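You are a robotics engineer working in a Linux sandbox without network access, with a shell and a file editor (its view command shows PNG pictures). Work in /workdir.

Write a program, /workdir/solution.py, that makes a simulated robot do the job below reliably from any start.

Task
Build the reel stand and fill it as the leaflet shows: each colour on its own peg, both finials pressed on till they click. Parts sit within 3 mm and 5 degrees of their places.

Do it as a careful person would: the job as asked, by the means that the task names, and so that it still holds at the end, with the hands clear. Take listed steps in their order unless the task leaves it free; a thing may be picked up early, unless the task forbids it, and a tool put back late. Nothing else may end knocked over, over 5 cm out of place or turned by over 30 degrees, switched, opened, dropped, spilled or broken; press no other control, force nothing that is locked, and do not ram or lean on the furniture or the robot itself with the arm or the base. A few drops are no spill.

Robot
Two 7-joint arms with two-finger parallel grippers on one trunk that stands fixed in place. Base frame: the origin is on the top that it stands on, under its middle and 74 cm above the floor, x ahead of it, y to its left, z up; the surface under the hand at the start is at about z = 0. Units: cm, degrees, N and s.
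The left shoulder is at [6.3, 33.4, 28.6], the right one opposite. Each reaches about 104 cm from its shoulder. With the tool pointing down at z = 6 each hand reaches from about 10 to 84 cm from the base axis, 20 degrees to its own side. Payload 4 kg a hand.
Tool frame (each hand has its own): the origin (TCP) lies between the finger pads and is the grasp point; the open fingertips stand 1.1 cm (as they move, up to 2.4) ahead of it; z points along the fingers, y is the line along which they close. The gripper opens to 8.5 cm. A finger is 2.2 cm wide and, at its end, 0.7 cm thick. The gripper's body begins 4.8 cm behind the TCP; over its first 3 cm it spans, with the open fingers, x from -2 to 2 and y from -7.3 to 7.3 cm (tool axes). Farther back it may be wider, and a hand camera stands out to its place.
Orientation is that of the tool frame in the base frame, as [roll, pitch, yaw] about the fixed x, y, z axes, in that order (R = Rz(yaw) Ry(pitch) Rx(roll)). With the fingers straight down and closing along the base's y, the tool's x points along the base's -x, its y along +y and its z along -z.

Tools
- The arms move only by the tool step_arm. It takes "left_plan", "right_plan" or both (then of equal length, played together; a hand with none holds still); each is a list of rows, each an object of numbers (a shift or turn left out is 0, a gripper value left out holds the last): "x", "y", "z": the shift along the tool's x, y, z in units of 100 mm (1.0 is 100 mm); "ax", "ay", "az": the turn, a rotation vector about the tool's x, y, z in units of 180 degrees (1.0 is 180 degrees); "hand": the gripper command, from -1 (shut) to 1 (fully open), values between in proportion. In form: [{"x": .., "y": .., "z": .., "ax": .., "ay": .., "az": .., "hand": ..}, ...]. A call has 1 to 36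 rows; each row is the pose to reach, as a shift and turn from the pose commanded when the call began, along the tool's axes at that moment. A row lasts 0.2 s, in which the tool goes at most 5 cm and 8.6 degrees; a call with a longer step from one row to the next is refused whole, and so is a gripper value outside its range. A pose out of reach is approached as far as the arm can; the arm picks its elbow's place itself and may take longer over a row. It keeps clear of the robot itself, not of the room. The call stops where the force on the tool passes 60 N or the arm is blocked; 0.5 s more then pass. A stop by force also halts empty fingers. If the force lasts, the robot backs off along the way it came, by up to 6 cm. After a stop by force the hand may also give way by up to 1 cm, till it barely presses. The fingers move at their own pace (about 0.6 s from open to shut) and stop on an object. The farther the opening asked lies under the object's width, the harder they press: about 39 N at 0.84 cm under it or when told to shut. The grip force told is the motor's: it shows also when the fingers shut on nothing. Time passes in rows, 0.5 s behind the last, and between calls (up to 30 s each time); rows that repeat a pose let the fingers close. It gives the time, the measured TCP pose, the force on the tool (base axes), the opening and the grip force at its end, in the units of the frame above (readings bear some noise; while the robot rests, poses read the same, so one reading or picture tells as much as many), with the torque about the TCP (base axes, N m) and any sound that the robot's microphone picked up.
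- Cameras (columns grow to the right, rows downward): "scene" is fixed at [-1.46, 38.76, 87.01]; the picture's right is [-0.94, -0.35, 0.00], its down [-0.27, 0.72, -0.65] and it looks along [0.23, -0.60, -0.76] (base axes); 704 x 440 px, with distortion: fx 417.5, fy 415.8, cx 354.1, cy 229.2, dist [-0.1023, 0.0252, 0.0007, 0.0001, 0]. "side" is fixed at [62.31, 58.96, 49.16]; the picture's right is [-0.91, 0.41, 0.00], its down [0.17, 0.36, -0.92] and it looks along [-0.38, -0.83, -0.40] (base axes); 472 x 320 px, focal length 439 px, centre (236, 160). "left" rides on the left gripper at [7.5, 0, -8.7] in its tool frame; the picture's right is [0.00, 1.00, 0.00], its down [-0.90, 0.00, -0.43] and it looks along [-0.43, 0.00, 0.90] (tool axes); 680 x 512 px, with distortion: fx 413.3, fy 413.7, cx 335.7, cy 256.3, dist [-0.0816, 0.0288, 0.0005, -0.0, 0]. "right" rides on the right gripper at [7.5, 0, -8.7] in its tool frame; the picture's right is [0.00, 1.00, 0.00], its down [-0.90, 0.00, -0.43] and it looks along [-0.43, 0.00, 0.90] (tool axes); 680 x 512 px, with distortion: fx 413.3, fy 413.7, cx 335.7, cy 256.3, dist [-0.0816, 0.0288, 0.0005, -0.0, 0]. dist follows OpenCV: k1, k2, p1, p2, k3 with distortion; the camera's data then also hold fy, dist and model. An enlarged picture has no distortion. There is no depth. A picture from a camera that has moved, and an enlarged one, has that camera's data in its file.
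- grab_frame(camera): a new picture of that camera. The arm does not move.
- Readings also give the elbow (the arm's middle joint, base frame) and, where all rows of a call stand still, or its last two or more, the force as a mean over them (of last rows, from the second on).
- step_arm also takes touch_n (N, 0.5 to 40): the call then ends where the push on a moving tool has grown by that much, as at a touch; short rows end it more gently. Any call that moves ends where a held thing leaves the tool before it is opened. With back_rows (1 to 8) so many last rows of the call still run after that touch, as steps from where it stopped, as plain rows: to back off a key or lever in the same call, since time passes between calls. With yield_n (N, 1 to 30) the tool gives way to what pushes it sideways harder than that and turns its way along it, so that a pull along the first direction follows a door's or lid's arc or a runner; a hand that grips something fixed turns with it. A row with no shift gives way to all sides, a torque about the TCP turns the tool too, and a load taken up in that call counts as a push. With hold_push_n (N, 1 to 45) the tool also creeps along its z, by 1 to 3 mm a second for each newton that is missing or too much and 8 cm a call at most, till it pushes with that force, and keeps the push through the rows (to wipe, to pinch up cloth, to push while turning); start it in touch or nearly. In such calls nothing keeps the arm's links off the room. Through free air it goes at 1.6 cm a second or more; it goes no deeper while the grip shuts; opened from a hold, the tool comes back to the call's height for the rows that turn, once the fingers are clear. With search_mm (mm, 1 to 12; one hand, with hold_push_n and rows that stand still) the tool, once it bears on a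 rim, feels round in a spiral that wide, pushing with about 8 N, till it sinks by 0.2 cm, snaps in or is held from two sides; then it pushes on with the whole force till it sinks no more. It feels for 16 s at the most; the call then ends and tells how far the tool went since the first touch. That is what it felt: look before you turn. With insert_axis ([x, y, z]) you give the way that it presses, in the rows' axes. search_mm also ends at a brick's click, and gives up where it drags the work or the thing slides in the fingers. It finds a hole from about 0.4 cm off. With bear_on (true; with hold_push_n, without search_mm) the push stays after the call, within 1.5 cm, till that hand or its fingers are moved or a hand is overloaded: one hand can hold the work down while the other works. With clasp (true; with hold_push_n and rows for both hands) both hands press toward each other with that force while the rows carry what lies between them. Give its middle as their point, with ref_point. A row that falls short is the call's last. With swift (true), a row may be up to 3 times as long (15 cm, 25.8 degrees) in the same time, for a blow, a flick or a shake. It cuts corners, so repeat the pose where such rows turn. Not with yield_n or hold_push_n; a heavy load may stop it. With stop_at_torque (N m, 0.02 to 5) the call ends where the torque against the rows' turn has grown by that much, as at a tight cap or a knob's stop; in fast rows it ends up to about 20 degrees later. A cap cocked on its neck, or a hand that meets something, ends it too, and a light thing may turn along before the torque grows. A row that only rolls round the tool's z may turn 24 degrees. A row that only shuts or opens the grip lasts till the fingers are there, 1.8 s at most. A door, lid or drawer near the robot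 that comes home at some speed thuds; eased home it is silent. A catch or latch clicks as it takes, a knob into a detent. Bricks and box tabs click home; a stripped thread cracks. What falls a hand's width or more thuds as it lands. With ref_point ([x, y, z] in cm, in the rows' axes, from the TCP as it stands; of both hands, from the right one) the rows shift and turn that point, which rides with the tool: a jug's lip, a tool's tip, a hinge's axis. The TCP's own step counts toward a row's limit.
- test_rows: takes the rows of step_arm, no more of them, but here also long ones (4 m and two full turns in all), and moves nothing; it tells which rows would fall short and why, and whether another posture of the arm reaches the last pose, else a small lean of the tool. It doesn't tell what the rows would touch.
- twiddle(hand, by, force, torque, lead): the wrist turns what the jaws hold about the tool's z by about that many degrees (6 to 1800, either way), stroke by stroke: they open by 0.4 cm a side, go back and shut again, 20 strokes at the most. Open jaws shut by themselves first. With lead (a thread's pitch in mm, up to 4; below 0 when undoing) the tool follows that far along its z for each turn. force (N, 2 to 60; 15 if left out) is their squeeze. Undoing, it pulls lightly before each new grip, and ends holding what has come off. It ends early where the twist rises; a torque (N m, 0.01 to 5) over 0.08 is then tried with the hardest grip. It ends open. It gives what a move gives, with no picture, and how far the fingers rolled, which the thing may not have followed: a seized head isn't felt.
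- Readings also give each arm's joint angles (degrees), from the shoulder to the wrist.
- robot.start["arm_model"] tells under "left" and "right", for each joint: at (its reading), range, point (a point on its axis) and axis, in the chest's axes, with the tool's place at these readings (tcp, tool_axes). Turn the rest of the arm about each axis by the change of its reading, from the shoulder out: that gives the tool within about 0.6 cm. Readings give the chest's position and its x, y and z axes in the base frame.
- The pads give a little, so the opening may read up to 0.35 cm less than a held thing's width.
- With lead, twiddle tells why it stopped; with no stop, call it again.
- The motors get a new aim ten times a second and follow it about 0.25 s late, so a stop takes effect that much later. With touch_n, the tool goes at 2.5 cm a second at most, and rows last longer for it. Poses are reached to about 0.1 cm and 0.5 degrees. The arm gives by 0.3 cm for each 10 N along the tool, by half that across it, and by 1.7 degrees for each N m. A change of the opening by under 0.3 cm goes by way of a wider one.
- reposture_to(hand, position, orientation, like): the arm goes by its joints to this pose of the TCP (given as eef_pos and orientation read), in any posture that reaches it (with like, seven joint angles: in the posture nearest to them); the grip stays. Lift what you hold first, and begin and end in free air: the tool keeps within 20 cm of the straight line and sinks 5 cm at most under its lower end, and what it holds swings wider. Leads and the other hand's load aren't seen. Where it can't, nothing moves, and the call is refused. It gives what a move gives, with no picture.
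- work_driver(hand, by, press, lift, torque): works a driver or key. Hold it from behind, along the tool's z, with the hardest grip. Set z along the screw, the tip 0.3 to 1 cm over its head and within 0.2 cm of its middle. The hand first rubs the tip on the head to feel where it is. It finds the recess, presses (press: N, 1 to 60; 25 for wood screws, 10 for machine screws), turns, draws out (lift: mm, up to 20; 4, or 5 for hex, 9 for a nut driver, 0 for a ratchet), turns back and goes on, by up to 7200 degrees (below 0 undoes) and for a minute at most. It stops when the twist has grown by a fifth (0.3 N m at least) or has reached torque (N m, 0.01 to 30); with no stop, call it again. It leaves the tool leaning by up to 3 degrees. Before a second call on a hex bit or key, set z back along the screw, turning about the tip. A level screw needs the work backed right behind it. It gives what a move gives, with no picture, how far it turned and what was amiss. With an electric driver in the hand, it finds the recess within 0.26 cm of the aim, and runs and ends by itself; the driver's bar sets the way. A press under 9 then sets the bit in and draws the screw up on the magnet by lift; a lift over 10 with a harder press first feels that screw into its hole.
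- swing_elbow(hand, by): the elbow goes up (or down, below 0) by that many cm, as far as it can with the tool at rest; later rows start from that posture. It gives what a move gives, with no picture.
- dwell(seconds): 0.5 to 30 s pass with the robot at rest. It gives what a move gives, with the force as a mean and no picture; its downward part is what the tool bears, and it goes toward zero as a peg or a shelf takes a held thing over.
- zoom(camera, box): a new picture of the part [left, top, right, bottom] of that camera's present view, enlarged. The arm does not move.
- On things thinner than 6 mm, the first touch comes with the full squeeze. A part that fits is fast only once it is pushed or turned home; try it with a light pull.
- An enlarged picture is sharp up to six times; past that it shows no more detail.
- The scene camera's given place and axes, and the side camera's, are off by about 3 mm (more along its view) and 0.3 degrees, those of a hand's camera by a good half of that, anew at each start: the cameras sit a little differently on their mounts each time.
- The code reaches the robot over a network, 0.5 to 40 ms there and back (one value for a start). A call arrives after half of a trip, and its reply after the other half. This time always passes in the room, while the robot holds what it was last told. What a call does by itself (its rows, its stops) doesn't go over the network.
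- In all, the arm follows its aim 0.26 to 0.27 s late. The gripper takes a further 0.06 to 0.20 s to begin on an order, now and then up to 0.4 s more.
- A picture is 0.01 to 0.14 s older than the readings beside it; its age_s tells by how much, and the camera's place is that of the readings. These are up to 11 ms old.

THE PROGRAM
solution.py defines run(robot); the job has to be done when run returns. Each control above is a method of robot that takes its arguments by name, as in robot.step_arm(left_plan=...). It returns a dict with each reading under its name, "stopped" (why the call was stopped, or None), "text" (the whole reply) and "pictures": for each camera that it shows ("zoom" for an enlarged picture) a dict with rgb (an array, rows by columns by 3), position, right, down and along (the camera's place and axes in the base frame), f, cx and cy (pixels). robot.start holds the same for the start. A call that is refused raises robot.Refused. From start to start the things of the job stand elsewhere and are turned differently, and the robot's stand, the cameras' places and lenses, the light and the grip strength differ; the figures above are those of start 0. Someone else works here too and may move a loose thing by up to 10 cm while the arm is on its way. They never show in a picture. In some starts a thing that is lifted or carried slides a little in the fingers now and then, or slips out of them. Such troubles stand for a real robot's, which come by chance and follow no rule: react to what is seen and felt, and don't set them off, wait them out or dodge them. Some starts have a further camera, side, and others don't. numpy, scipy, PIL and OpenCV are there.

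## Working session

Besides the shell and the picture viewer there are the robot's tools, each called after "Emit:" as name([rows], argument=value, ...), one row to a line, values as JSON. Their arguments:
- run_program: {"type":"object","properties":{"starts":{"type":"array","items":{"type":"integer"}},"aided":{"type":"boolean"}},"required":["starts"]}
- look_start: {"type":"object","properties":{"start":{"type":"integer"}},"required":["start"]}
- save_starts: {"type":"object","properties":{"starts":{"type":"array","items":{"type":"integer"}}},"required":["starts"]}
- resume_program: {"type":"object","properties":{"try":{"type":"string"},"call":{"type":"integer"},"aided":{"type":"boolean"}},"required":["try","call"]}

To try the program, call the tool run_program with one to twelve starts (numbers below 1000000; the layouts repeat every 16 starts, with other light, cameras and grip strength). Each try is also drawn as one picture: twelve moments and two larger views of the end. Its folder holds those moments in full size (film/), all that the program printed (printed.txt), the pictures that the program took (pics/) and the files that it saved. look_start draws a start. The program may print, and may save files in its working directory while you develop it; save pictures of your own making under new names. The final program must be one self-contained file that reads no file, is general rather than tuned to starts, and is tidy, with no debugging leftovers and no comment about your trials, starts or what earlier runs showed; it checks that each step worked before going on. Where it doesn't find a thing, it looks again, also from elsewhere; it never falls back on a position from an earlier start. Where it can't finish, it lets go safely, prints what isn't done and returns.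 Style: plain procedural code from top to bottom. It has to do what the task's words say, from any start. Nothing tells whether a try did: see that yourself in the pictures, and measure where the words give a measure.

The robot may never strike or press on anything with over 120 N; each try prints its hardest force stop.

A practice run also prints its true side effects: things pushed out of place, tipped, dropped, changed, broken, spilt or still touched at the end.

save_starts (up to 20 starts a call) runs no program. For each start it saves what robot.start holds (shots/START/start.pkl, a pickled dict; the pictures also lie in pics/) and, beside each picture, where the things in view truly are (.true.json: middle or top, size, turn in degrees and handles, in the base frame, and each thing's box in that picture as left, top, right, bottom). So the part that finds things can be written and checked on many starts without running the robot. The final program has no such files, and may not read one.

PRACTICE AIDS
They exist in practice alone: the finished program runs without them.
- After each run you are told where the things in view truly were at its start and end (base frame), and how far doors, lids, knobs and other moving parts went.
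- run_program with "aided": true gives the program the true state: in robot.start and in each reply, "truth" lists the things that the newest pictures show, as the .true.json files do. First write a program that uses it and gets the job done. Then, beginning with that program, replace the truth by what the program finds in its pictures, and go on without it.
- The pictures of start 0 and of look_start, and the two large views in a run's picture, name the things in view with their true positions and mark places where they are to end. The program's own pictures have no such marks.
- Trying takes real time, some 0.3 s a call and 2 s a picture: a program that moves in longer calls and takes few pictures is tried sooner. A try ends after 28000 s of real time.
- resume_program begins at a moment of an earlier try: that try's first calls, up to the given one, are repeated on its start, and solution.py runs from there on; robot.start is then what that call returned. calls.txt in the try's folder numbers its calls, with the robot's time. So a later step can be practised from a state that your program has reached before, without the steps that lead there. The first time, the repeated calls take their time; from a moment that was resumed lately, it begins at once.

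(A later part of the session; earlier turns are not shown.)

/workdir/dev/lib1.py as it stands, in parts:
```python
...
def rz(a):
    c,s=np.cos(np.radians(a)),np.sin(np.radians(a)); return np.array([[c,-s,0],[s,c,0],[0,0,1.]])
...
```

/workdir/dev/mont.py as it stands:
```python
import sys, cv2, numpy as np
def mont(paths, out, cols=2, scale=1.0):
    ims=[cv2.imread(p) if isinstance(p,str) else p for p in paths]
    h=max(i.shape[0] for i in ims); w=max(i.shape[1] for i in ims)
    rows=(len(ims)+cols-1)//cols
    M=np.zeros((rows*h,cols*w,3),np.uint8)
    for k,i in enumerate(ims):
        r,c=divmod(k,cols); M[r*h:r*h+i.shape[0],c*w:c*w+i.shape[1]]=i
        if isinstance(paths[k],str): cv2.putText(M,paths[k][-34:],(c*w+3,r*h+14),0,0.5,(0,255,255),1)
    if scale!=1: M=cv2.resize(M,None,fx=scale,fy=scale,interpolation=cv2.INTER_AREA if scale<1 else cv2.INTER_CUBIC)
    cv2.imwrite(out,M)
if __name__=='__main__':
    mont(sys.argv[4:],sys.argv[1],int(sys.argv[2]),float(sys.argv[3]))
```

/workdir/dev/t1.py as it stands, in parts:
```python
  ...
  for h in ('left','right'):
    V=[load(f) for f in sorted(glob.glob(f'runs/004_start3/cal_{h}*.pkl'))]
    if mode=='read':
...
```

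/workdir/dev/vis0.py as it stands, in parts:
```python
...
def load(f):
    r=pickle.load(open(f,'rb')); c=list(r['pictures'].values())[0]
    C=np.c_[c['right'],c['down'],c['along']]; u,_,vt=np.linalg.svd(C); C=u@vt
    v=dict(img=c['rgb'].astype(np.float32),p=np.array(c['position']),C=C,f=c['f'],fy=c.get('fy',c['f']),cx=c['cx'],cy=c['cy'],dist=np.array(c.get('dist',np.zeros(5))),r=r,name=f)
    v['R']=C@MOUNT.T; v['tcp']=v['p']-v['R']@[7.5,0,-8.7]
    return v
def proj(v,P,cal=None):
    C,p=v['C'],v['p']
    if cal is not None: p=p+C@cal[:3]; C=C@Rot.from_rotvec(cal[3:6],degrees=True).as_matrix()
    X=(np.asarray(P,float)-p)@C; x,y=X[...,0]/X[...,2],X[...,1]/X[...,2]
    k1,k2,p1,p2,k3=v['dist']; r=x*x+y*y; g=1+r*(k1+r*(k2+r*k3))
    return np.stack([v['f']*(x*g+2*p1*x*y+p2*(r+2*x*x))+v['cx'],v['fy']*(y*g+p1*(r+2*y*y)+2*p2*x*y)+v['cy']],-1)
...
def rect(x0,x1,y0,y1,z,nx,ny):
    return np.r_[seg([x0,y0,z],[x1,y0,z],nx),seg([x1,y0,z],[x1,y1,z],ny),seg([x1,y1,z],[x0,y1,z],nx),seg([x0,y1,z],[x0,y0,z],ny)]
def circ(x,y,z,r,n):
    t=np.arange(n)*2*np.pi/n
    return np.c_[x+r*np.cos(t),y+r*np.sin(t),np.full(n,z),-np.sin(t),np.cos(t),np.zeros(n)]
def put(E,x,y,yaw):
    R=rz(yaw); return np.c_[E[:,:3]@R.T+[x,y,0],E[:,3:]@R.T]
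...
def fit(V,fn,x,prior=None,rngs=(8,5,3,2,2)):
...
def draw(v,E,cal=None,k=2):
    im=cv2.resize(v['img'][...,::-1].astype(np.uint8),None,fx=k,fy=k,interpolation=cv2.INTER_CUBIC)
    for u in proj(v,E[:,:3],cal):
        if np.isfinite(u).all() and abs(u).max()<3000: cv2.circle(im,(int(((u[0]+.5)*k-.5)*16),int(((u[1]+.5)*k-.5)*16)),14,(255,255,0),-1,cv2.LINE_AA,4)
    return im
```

View /workdir/view/a.png

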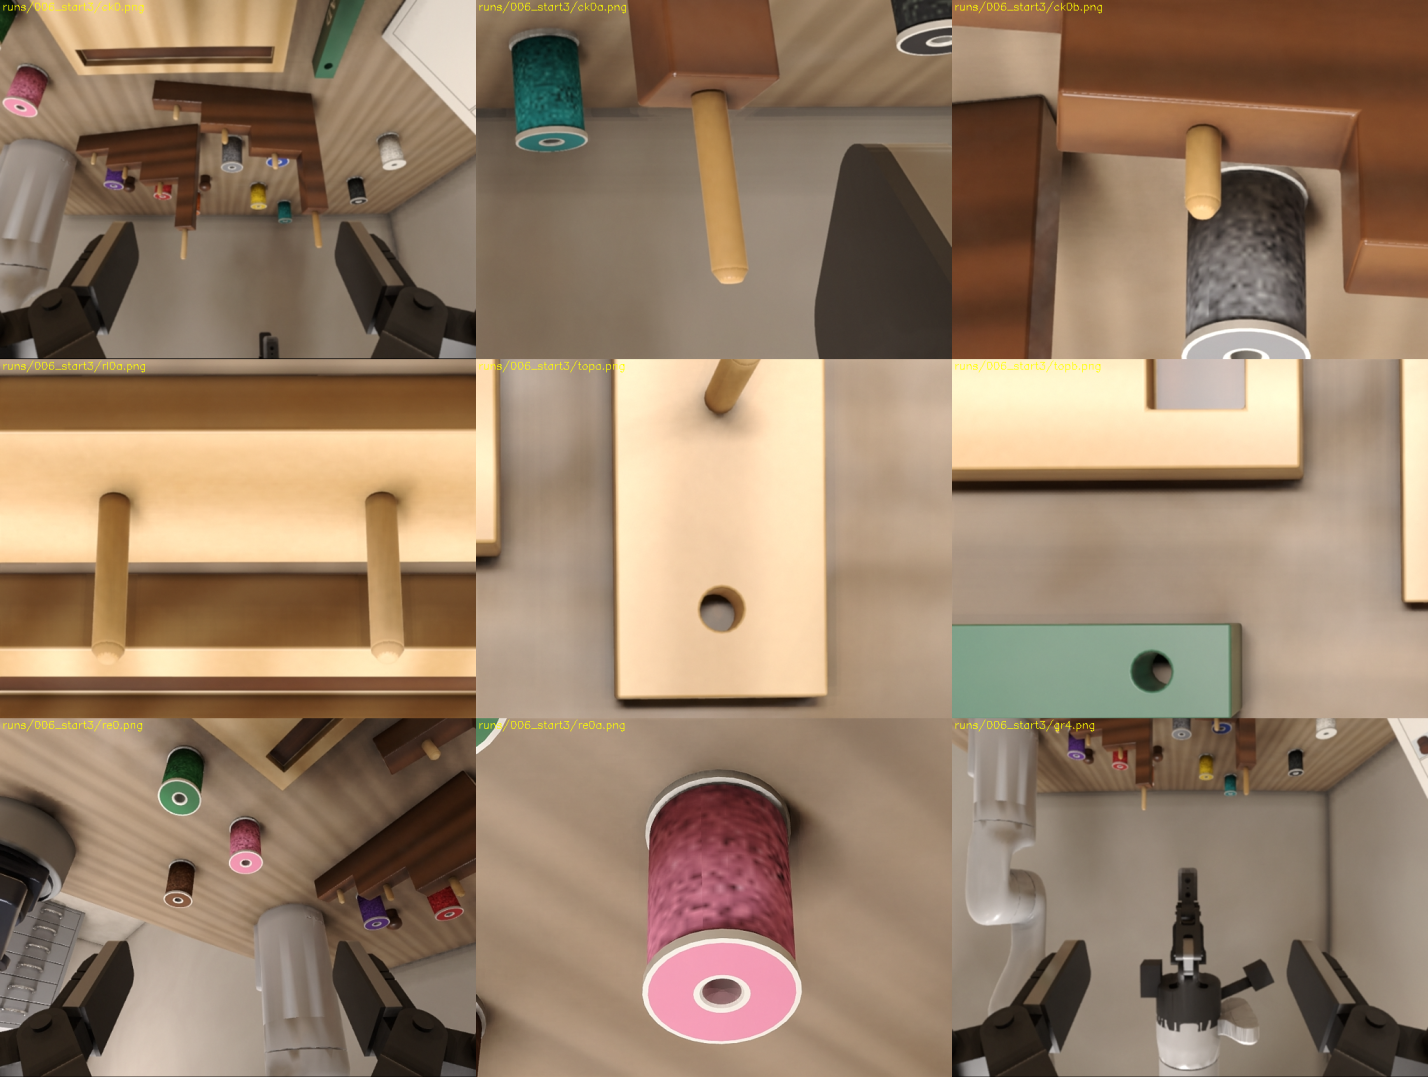

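View /workdir/view/b.png

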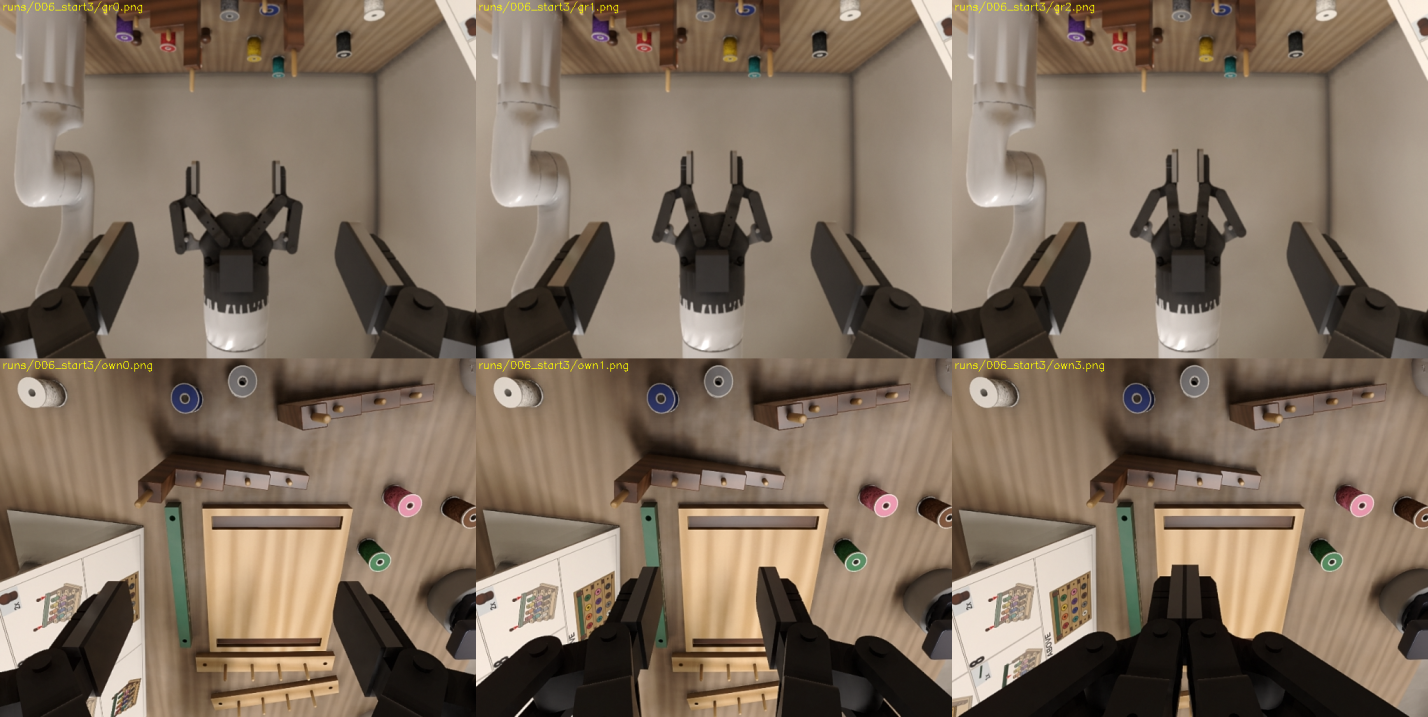

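```bash
cd /workdir; cat >> dev/vis0.py <<'E'
def ortho(v,O,A,B,ra,rb,k=30,cal=None,gain=1.0,grid=1):
    a=np.arange(ra[0]*k,ra[1]*k)/k;b=np.arange(rb[0]*k,rb[1]*k)/k
    P=np.array(O,float)+a[None,:,None]*np.array(A,float)+b[:,None,None]*np.array(B,float)
    uv=proj(v,P,cal).astype(np.float32)
    im=np.clip(255*(cv2.remap(v['img'],uv[...,0],uv[...,1],cv2.INTER_LINEAR)/255)**(1/gain),0,255)[...,::-1].astype(np.uint8).copy()
    for i in range(int(ra[0]),int(ra[1])):
        for j in range(int(rb[0]),int(rb[1])):
            if i%grid or j%grid: continue
            cv2.circle(im,(int((i-ra[0])*k),int((j-rb[0])*k)),1,(255,255,0),-1)
            if i%(2*grid)==0: cv2.putText(im,str(i),(int((i-ra[0])*k)-5,10),0,.35,(0,255,255))
            if j%(2*grid)==0: cv2.putText(im,str(j),(0,int((j-rb[0])*k)+4),0,.35,(0,255,255))
    return im
E
cat > dev/t2.py <<'E'
from vis0 import *
from mont import mont
D='runs/006_start3/'
cal=np.array([-0.073,0.067,0.05,0.009,0.054,0.01])
v=load(D+'ck0.pkl');R=rz(-97)
ims=[ortho(v,np.array([35.5,-19.7,0])+R@[-.9,0,0],R[:,1],[0,0,1],(-10,10),(-1,18),28,cal,1.5)]
for n in ('gr2','gr4','gr1'):
    v=load(D+n+'.pkl');d=v['r']['state'];R=Rot.from_euler('xyz',d['right_orientation'],degrees=True).as_matrix();print(d['right_grip_width'])
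    ims.append(ortho(v,d['right_eef_pos'],R[:,0 if n=='gr4' else 1],R[:,2],(-9,12),(-20,4),24,cal,1.8))
mont(ims,'view/a.png',2)
E
python3 dev/t2.py
```

```text
2.12
0.03
4.29
```

View /workdir/view/a.png

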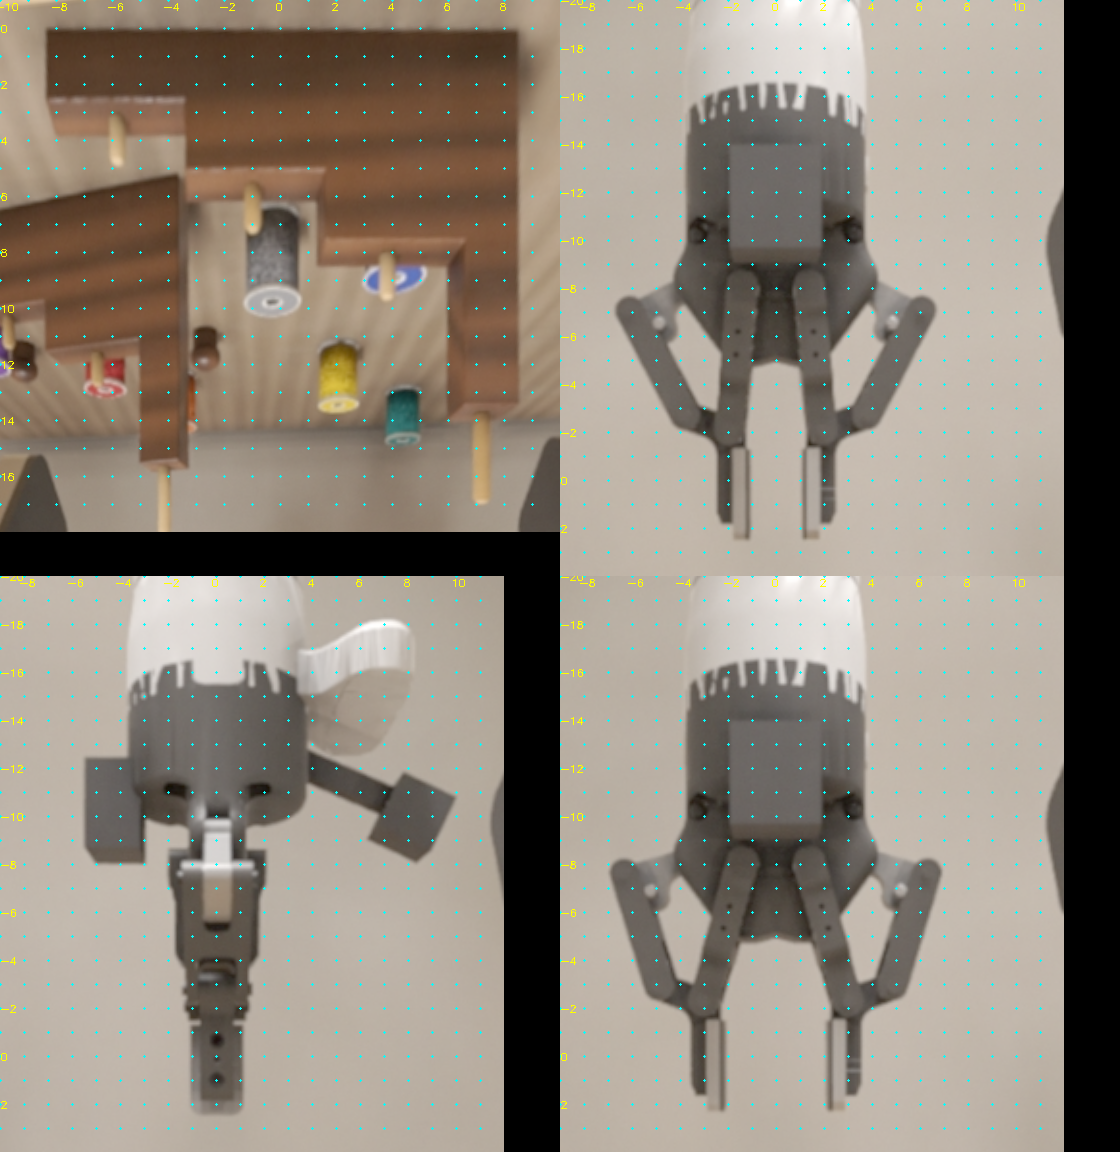

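```bash
cd /workdir; df -h . | tail -1; cat > dev/t3.py <<'E'
from vis0 import *
from mont import mont
np.set_printoptions(precision=3)
def base(d):
    L,W,a,b,c,c2,z=d
    return np.r_[rect(-L,L,-W,W,z,30,30),rect(a-b,a+b,-c2,c,z,4,30),rect(-a-b,-a+b,-c2,c,z,4,30)]
def rail(d,dz):
    L,W,a,r,z=d
    return np.r_[rect(-L,L,-W,W,z+dz,30,6),circ(a,0,z+dz,r,12),circ(-a,0,z+dz,r,12)]
D='runs/006_start3/'
CAL={}
for h,ex in (('left',['top','topa','topb','rl0']),('right',['own0'])):
    V=[load(f) for f in sorted(glob.glob(f'runs/004_start3/cal_{h}*.pkl'))]+[load(D+e+'.pkl') for e in ex]
    fn=lambda x,v:(put(base(x[9:]),*x[:3]),x[3:9])
    x,sd=fit(V,fn,[30.4,-2.6,-90]+[0]*6+[12.5,9.7,10.5,.97,8.58,8.58,1.8])
    print(h,x);print('   sd',sd); cal=x[3:9];dz=x[-1]-1.8;CAL[h]=(cal,dz)
    y,sd=fit(V,lambda y,v:(put(rail(y[3:],dz),*y[:3]),cal),[30.6,13.7,0,12,1.8,10.5,.38,1.2],rngs=(4,3,2,2));print('rail',y)
    y,sd=fit(V,lambda y,v:(put(rail(y[3:],dz),*y[:3]),cal),[44.5,-3.3,90,12,.9,10.5,.38,1.6],rngs=(10,8,6,4,3,2,2));print('bar',y)
    if h=='left': ims=[draw(v,put(rail(y[3:],dz),*y[:3]),cal,1) for v in (V[0],V[-2])]
pickle.dump(CAL,open('dev/cal3.pkl','wb'))
for f,h in ((D+'top.pkl','left'),(D+'own0.pkl','right')):
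    v=load(f); im=cv2.resize((255*(v['img'][300:470,80:306,::-1]/255)**.6).astype(np.uint8),None,fx=3,fy=3,interpolation=cv2.INTER_CUBIC); ims.append(im)
mont(ims,'view/a.png',2)
E
python3 dev/t3.py | grep -v resid
```

```text
/dev/vda        252G  1.6G   80G   2% /
left [ 30.437  -2.588 -89.94   -0.116   0.046  -0.12   -0.071   0.087   0.124  12.512   9.704  10.516   0.951   8.574   8.576   1.749]
   sd [0.002 0.001 0.026 0.015 0.013 0.022 0.015 0.018 0.028 0.006 0.005 0.005 0.001 0.005 0.007 0.006]
rail [30.688 13.701  0.236 12.01   1.804 10.526  0.334  1.202]
bar [44.006 -3.377 89.961 12.022  0.895 10.878  0.     2.254]
right [ 30.431  -2.712 -89.873   0.104   0.059   0.225   0.135   0.047  -0.062  12.463   9.662  10.485   0.958   8.541   8.554   1.882]
   sd [0.002 0.001 0.024 0.023 0.013 0.018 0.018 0.031 0.02  0.004 0.003 0.003 0.001 0.006 0.006 0.009]
rail [30.665 13.535  0.336 11.974  1.782 10.494  0.355  1.2  ]
bar [43.964 -3.488 90.001 11.995  0.891 10.484  0.361  2.238]
numpy/_core/fromnumeric.py:3860: RuntimeWarning: Mean of empty slice.
  return _methods._mean(a, axis=axis, dtype=dtype,
numpy/_core/_methods.py:144: RuntimeWarning: invalid value encountered in scalar divide
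  ret = ret.dtype.type(ret / rcount)
```

View /workdir/view/a.png

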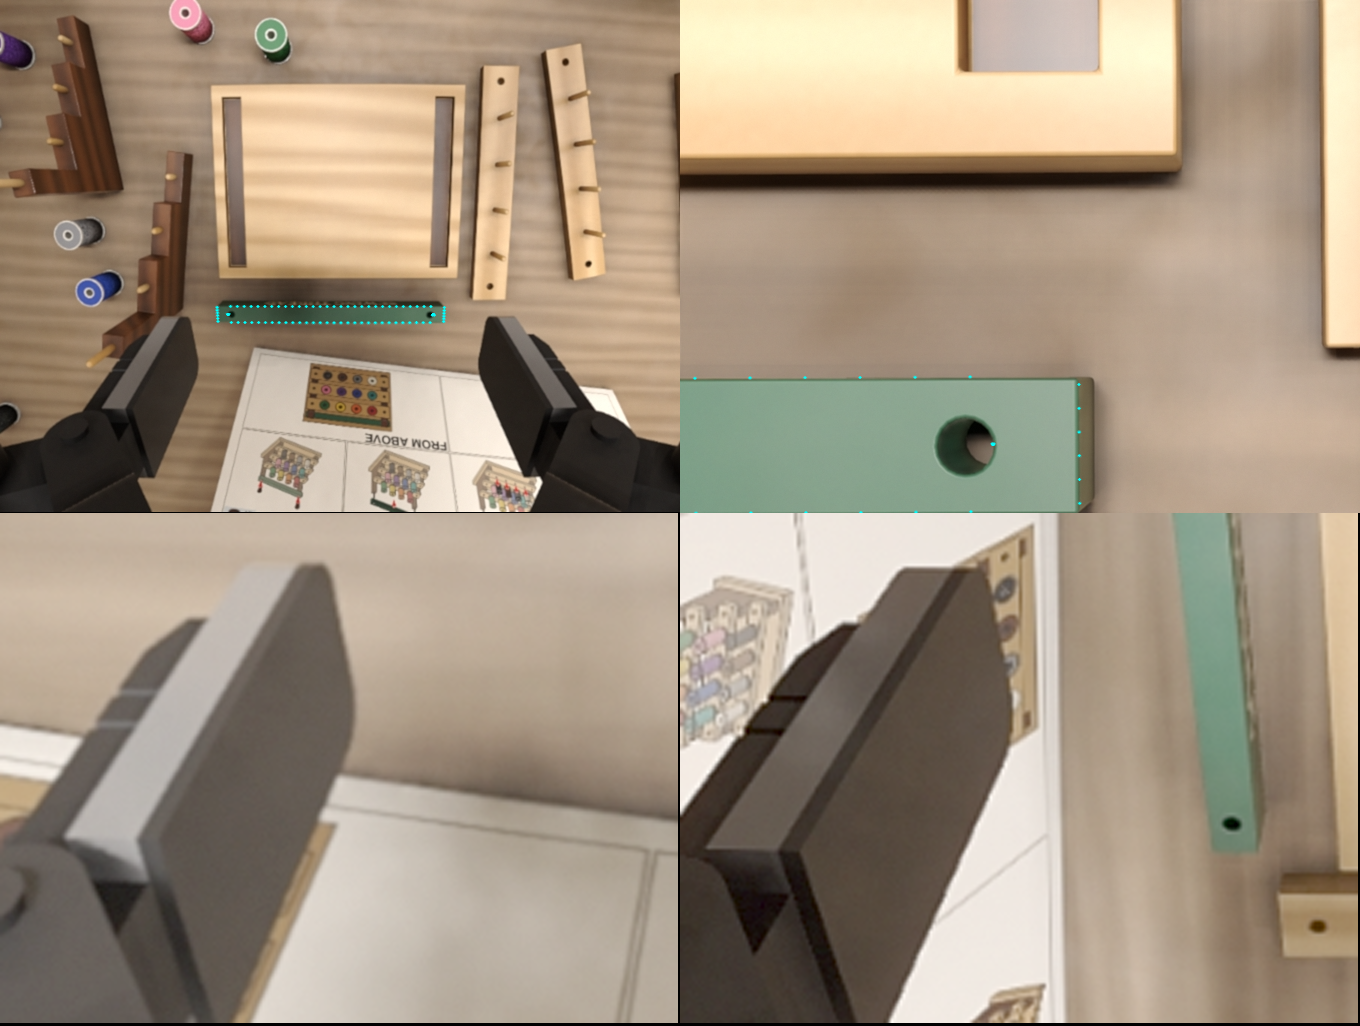

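```bash
cd /workdir; mkdir -p src
cat > src/10_geometry.py <<'E'
"""Builds the reel stand and fills it as its leaflet shows.

Lengths are in cm and angles in degrees; a pose is a 4 x 4 matrix. The parts are found in the hand
cameras' pictures by fitting their edges, every grasp and way is checked against a model of the arms
and of the room, and every step is checked by sight before the next one begins.
"""
import cv2
import numpy as np
from scipy.optimize import linear_sum_assignment
from scipy.spatial.transform import Rotation

# ------------------------------------------------------------------------------------------ poses


def shift(x=0.0, y=0.0, z=0.0):
    pose = np.eye(4)
    pose[:3, 3] = x, y, z
    return pose


def turn(x=0.0, y=0.0, z=0.0):
    """The pose turned by this rotation vector."""
    pose = np.eye(4)
    pose[:3, :3] = cv2.Rodrigues(np.radians([x, y, z]))[0]
    return pose


def inverse(pose):
    return np.linalg.inv(pose)


def carry(pose, points):
    return np.asarray(points, float) @ pose[:3, :3].T + pose[:3, 3]


def unit(vectors):
    return vectors / (np.linalg.norm(vectors, axis=-1, keepdims=True) + 1e-12)


def wrap(angle):
    return (angle + 180) % 360 - 180


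def bearing(x, y):
    return np.degrees(np.arctan2(y, x))


def turn_of(pose):
    return Rotation.from_matrix(pose[:3, :3]).as_rotvec(degrees=True)


def angle_between(a, b):
    return np.degrees(np.arccos(np.clip(np.sum(unit(np.asarray(a)) * unit(np.asarray(b)), -1), -1, 1)))


def gap_between(a, b):
    return np.linalg.norm(a[:3, 3] - b[:3, 3])


def blend(a, b, share):
    """The pose that lies this share of the straight way from a to b."""
    step = inverse(a) @ b
    return a @ shift(*share * step[:3, 3]) @ turn(*share * turn_of(step))


# ------------------------------------------------------------------------------------------ parts
# A solid is (middle, half sizes, 1 for an upright cylinder or 0 for a box). An edge sample is
# (point, direction, radius): with a radius it stands for the outline of a round thing about that point.
# The stand's x runs to the right and its y to the back, as seen from its front.

COLOURS = (("red", "orange", "yellow", "green"),
           ("teal", "blue", "purple", "pink"),
           ("white", "grey", "brown", "black"))
SLOT_X, SLOT_FLOOR, BASE_TOP = 10.5, 0.8, 1.8
STEPS = ((4.0, 7.4), (-1.0, 4.9), (-6.0, 2.4))
POST_Y, POST_TOP, PIN_TOP, PIN_LENGTH = 7.5, 13.4, 16.8, 1.6
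PEGS_X = (-6.9, -2.3, 2.3, 6.9)
RAIL_TOP, PEG_TOP, BAR_TOP, REEL_TOP, REEL_RADIUS = 1.2, 4.4, 2.2, 4.4, 1.45
KNOB_Z, KNOB_RADIUS, NECK_RADIUS = 1.9, 1.05, 0.9


def box(x0, x1, y0, y1, z0, z1):
    return [(x0 + x1) / 2, (y0 + y1) / 2, (z0 + z1) / 2, (x1 - x0) / 2, (y1 - y0) / 2, (z1 - z0) / 2, 0]


def cylinder(x, y, radius, z0, z1):
    return [x, y, (z0 + z1) / 2, radius, radius, (z1 - z0) / 2, 1]


def line(a, b, radius=0.0, spacing=0.4):
    a, b = np.array(a, float), np.array(b, float)
    count = max(2, int(round(np.linalg.norm(b - a) / spacing)))
    return np.array([[*a + (i + 0.5) / count * (b - a), *unit(b - a), radius] for i in range(count)])


def oblong(x0, x1, y0, y1, z):
    corners = [(x0, y0, z), (x1, y0, z), (x1, y1, z), (x0, y1, z)]
    return np.vstack([line(corners[i - 1], corners[i], spacing=0.5 if size > 6 else 0.25)
                      for i, size in enumerate((y1 - y0, x1 - x0) * 2)])


def ring(x, y, z, radius, count):
    return np.array([[x + radius * np.cos(a), y + radius * np.sin(a), z, -np.sin(a), np.cos(a), 0, 0]
                     for a in np.arange(count) * 2 * np.pi / count])


def rod(x, y, radius, z0, z1):
    return np.vstack([line((x, y, z0), (x, y, z1), side * radius, 0.25) for side in (-1, 1)])


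def ball(z, radius, count):
    return np.array([[0, 0, z, *unit(np.array([np.cos(a), np.sin(a), 0.8 * np.cos(7 * a)])), radius]
                     for a in np.arange(count) * 2 * np.pi / count])


SOLIDS = {
    "base": np.array([box(-12.5, 12.5, -9.7, 9.7, 0, BASE_TOP)]),
    "cheek": np.array([box(-0.9, 0.9, y - 2.5, 8.5, 0, z) for y, z in STEPS]
                      + [box(-0.9, 0.9, 6.5, 8.5, 0, POST_TOP), cylinder(0, POST_Y, 0.3, POST_TOP, PIN_TOP)]
                      + [cylinder(0, y, 0.3, z, z + PIN_LENGTH) for y, z in STEPS]),
    "rail": np.array([box(-12, 12, -1.8, 1.8, 0, RAIL_TOP)]
                     + [cylinder(x, 0, 0.275, RAIL_TOP, PEG_TOP) for x in PEGS_X]),
    "bar": np.array([box(-12, 12, -0.9, 0.9, 0, BAR_TOP)]),
    "reel": np.array([cylinder(0, 0, REEL_RADIUS - 0.1, 0, REEL_TOP),
                      cylinder(0, 0, REEL_RADIUS, REEL_TOP - 0.2, REEL_TOP)]),
    "finial": np.array([cylinder(0, 0, KNOB_RADIUS, 0, KNOB_Z + KNOB_RADIUS)]),
}
EDGES = {
    "base": np.vstack([oblong(-12.5, 12.5, -9.7, 9.7, BASE_TOP)]
                      + [oblong(x - 0.96, x + 0.96, -8.56, 8.56, BASE_TOP) for x in (-SLOT_X, SLOT_X)]),
    "cheek": np.vstack([oblong(-0.9, 0.9, y - 2.5, y + 2.5, z) for y, z in STEPS]
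                       + [oblong(-0.9, 0.9, 6.5, 8.5, POST_TOP), rod(0, POST_Y, 0.3, POST_TOP, PIN_TOP - 0.3)]
                       + [rod(0, y, 0.3, z, z + PIN_LENGTH - 0.3) for y, z in STEPS]
                       + [line((x, y, low), (x, y, high)) for x in (-0.9, 0.9)
                          for y, low, high in ((-8.5, 0.5, 2.4), (-3.5, 2.4, 4.9), (1.5, 4.9, 7.4),
                                               (6.5, 7.4, POST_TOP), (8.5, 0.5, POST_TOP))]),
    "rail": np.vstack([oblong(-12, 12, -1.8, 1.8, RAIL_TOP)]
                      + [ring(x, 0, RAIL_TOP, 0.37, 12) for x in (-SLOT_X, SLOT_X)]
                      + [rod(x, 0, 0.275, RAIL_TOP, PEG_TOP - 0.3) for x in PEGS_X]),
    "bar": np.vstack([oblong(-12, 12, -0.9, 0.9, BAR_TOP)]
                     + [ring(x, 0, BAR_TOP, 0.37, 16) for x in (-SLOT_X, SLOT_X)]),
}
E
cat > dev/t4.py <<'E'
from vis0 import *
import vis0
from mont import mont
np.set_printoptions(precision=3)
G={};exec(open('src/10_geometry.py').read(),G)
line,oblong,ring,rod,ball,unit=[G[k] for k in 'line oblong ring rod ball unit'.split()]
CAL=pickle.load(open('dev/cal3.pkl','rb'))
def sil(E,v,x,y,yaw,dz):
    W=put(E[:,:6],x,y,yaw);W[:,2]+=dz
    W[:,:3]+=E[:,6:7]*unit(np.cross(W[:,3:6],W[:,:3]-v['p']));return W
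D='runs/006_start3/';ims=[]
cal,dz=CAL['left']
def cheek(d):
    z1,z2,z3,z4,y1,y2,y3,r,r2,yp=d
    P=[(-8.5,.5),(-8.5,z1),(y1,z1),(y1,z2),(y2,z2),(y2,z3),(y3,z3),(y3,z4),(8.5,z4),(8.5,.5)]
    return np.vstack([line((-.9,*a),(-.9,*b),spacing=.25) for a,b in zip(P,P[1:])]+[line((.9,*a),(.9,*b),spacing=.25) for a,b in zip(P[1::2],P[2::2])]+[rod(0,y,r,z,z+1.2) for y,z in ((-6,z1),(-1,z2),(4,z3))]+[rod(0,yp,r2,z4,16.5)])
V=[load(D+n+'.pkl') for n in ('ck0','ck0a','ck0b')]+[load(f'runs/004_start3/cal_left_{i}.pkl') for i in (0,1,4,5,6)]
fn=lambda y,v:(sil(cheek(y[3:]),v,*y[:3],dz),cal)
y,sd=fit(V,fn,[35.5,-19.7,-97,2.4,4.9,7.4,13.4,-3.5,1.5,6.5,.3,.3,7.5],rngs=(4,3,3,2,2));print('cheek',y);ck=y
R=rz(ck[2]);O=np.array([*ck[:2],dz])
ims+=[ortho(V[1],O,R[:,1],[0,0,1],(5,10),(13,18),80,cal),ortho(V[2],O,R[:,1],[0,0,1],(-3,2),(3,8),80,cal)]
V=[load(D+n+'.pkl') for n in ('rl0','rl0a','top','topa')]
def rail(d):
    return np.vstack([oblong(-12,12,-1.8,1.8,1.2)]+[rod(x*d[0],0,d[1],1.2,4) for x in (-1.5,-.5,.5,1.5)])
y,sd=fit(V,lambda y,v:(sil(rail(y[3:]),v,*y[:3],dz),cal),[30.69,13.7,.24,4.6,.275],rngs=(4,3,3,2,2));print('rail',y)
R=rz(y[2]);O=np.array([*y[:2],dz])
ims+=[ortho(V[1],O,R[:,0],[0,0,1],(0,5),(0,5),80,cal),ortho(V[3],O+[0,0,1.2],R[:,0],R[:,1],(8,13),(-2,3),80,cal)]
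cal,dz=CAL['right']
V=[load(D+'re0a.pkl')]
def reel(d):
    return np.vstack([ring(0,0,4.4,d[0],40),ring(0,0,4.4,d[1],40),ring(0,0,4.4,d[2],20),ring(0,0,4.4,d[3],20),rod(0,0,d[4],.5,3.5)])
y,sd=fit(V,lambda y,v:(sil(ring(0,0,4.4,1.4,40),v,*y[:2],0,dz),cal),[14.9,-16.5],rngs=(14,10,5,3));print(y)
ims+=[ortho(V[0],[*y[:2],4.4+dz],[1,0,0],[0,1,0],(-2,2),(-2,2),100,cal)]
y,sd=fit(V,lambda y,v:(sil(reel(y[2:]),v,*y[:2],0,dz),cal),[*y,1.44,1.35,.5,.37,1.35],rngs=(3,2,2,2));print('reel',y)
v=load('runs/003_start0/cheek.pkl')
ims+=[cv2.resize((255*(v['img'][325:375,588:638,::-1]/255)**.6).astype(np.uint8),None,fx=8,fy=8,interpolation=cv2.INTER_CUBIC)]
mont(ims,'view/a.png',3)
E
python3 dev/t4.py 2>&1 | grep -v resid
```

```text
Traceback (most recent call last):
  File "/workdir/dev/t4.py", line 19, in <module>
    y,sd=fit(V,fn,[35.5,-19.7,-97,2.4,4.9,7.4,13.4,-3.5,1.5,6.5,.3,.3,7.5],rngs=(4,3,3,2,2));print('cheek',y);ck=y
         ~~~^^^^^^^^^^^^^^^^^^^^^^^^^^^^^^^^^^^^^^^^^^^^^^^^^^^^^^^^^^^^^^^^^^^^^^^^^^^^^^^^
  File "/workdir/dev/vis0.py", line 52, in fit
    s=least_squares(res,x,loss='cauchy',f_scale=max(.3,rng/6),diff_step=None); x=s.x
  File "/workdir/dev/vis0.py", line 50, in res
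    E,cal=fn(x,v); o.append(np.nan_to_num(((proj(v,E[:,:3],cal)-q)*n).sum(1)[ok]))
                                            ~~~~~~~~~~~~~~~~~~~^~
ValueError: operands could not be broadcast together with shapes (295,2) (294,2) 
```

View /workdir/view/a.png

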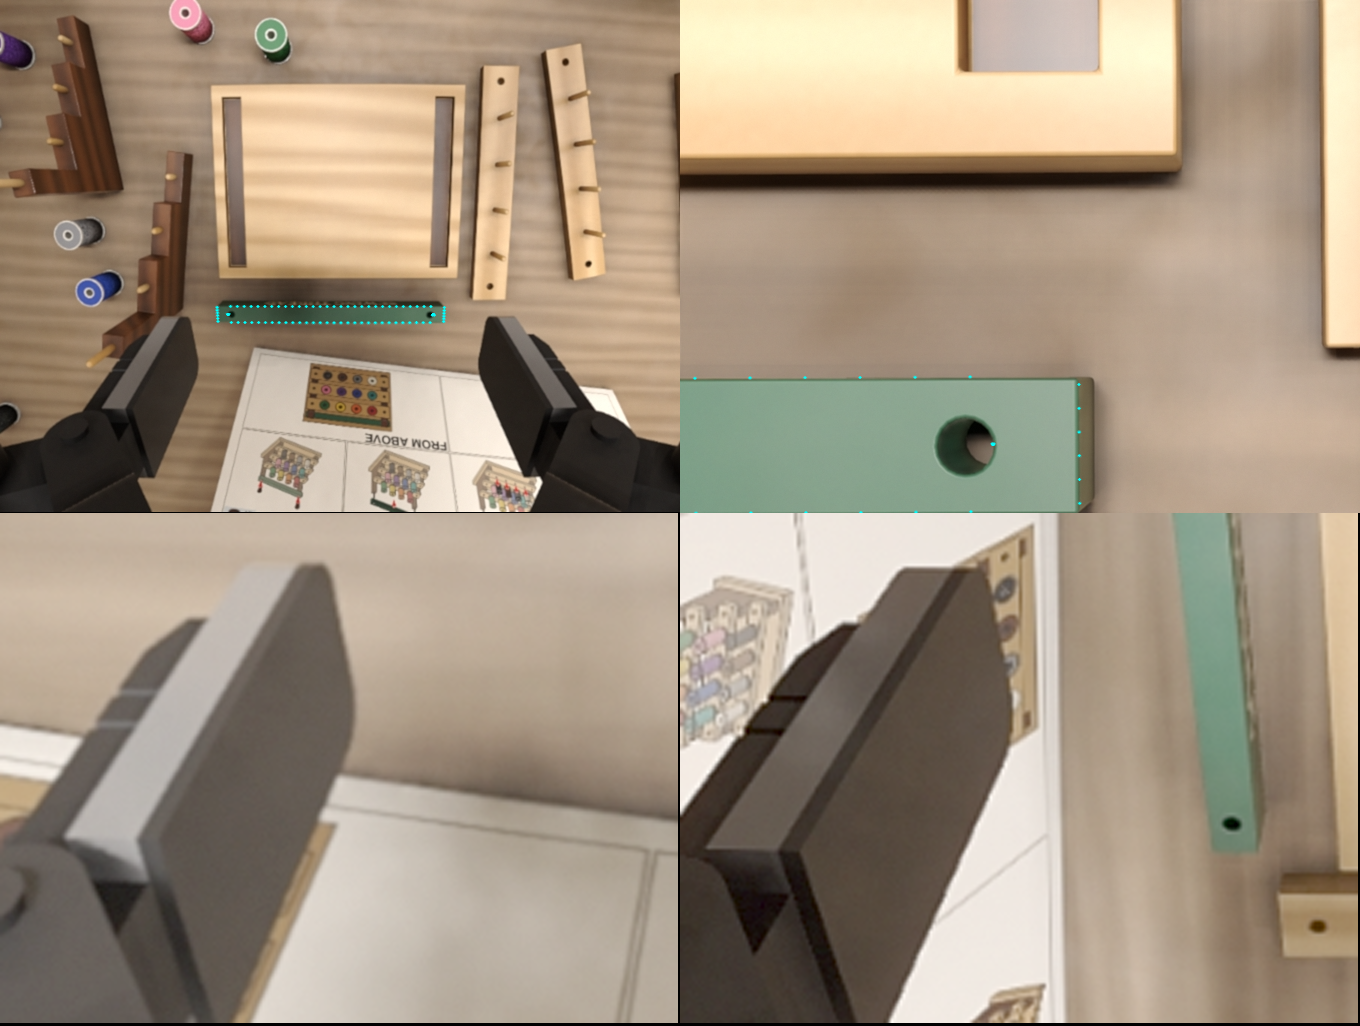

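```bash
cd /workdir; rm view/a.png; sed -i "s/^G={};exec(open('src\/10_geometry.py').read(),G)/G={};exec(open('src\/10_geometry.py').read().replace('count = max(2,','count = 10 or max(2,'),G)/" dev/t4.py; python3 dev/t4.py 2>&1 | grep -v resid | tail -8
```

```text
cheek [ 35.572 -19.713 -97.172   2.565   5.094   7.608  13.547  -3.488   1.523   6.532   0.284   0.297   7.542]
rail [30.659 13.692  0.553  4.622  0.273]
[ 14.967 -16.682]
reel [ 14.928 -16.645   1.448   1.346   0.519   0.403   1.378]
```

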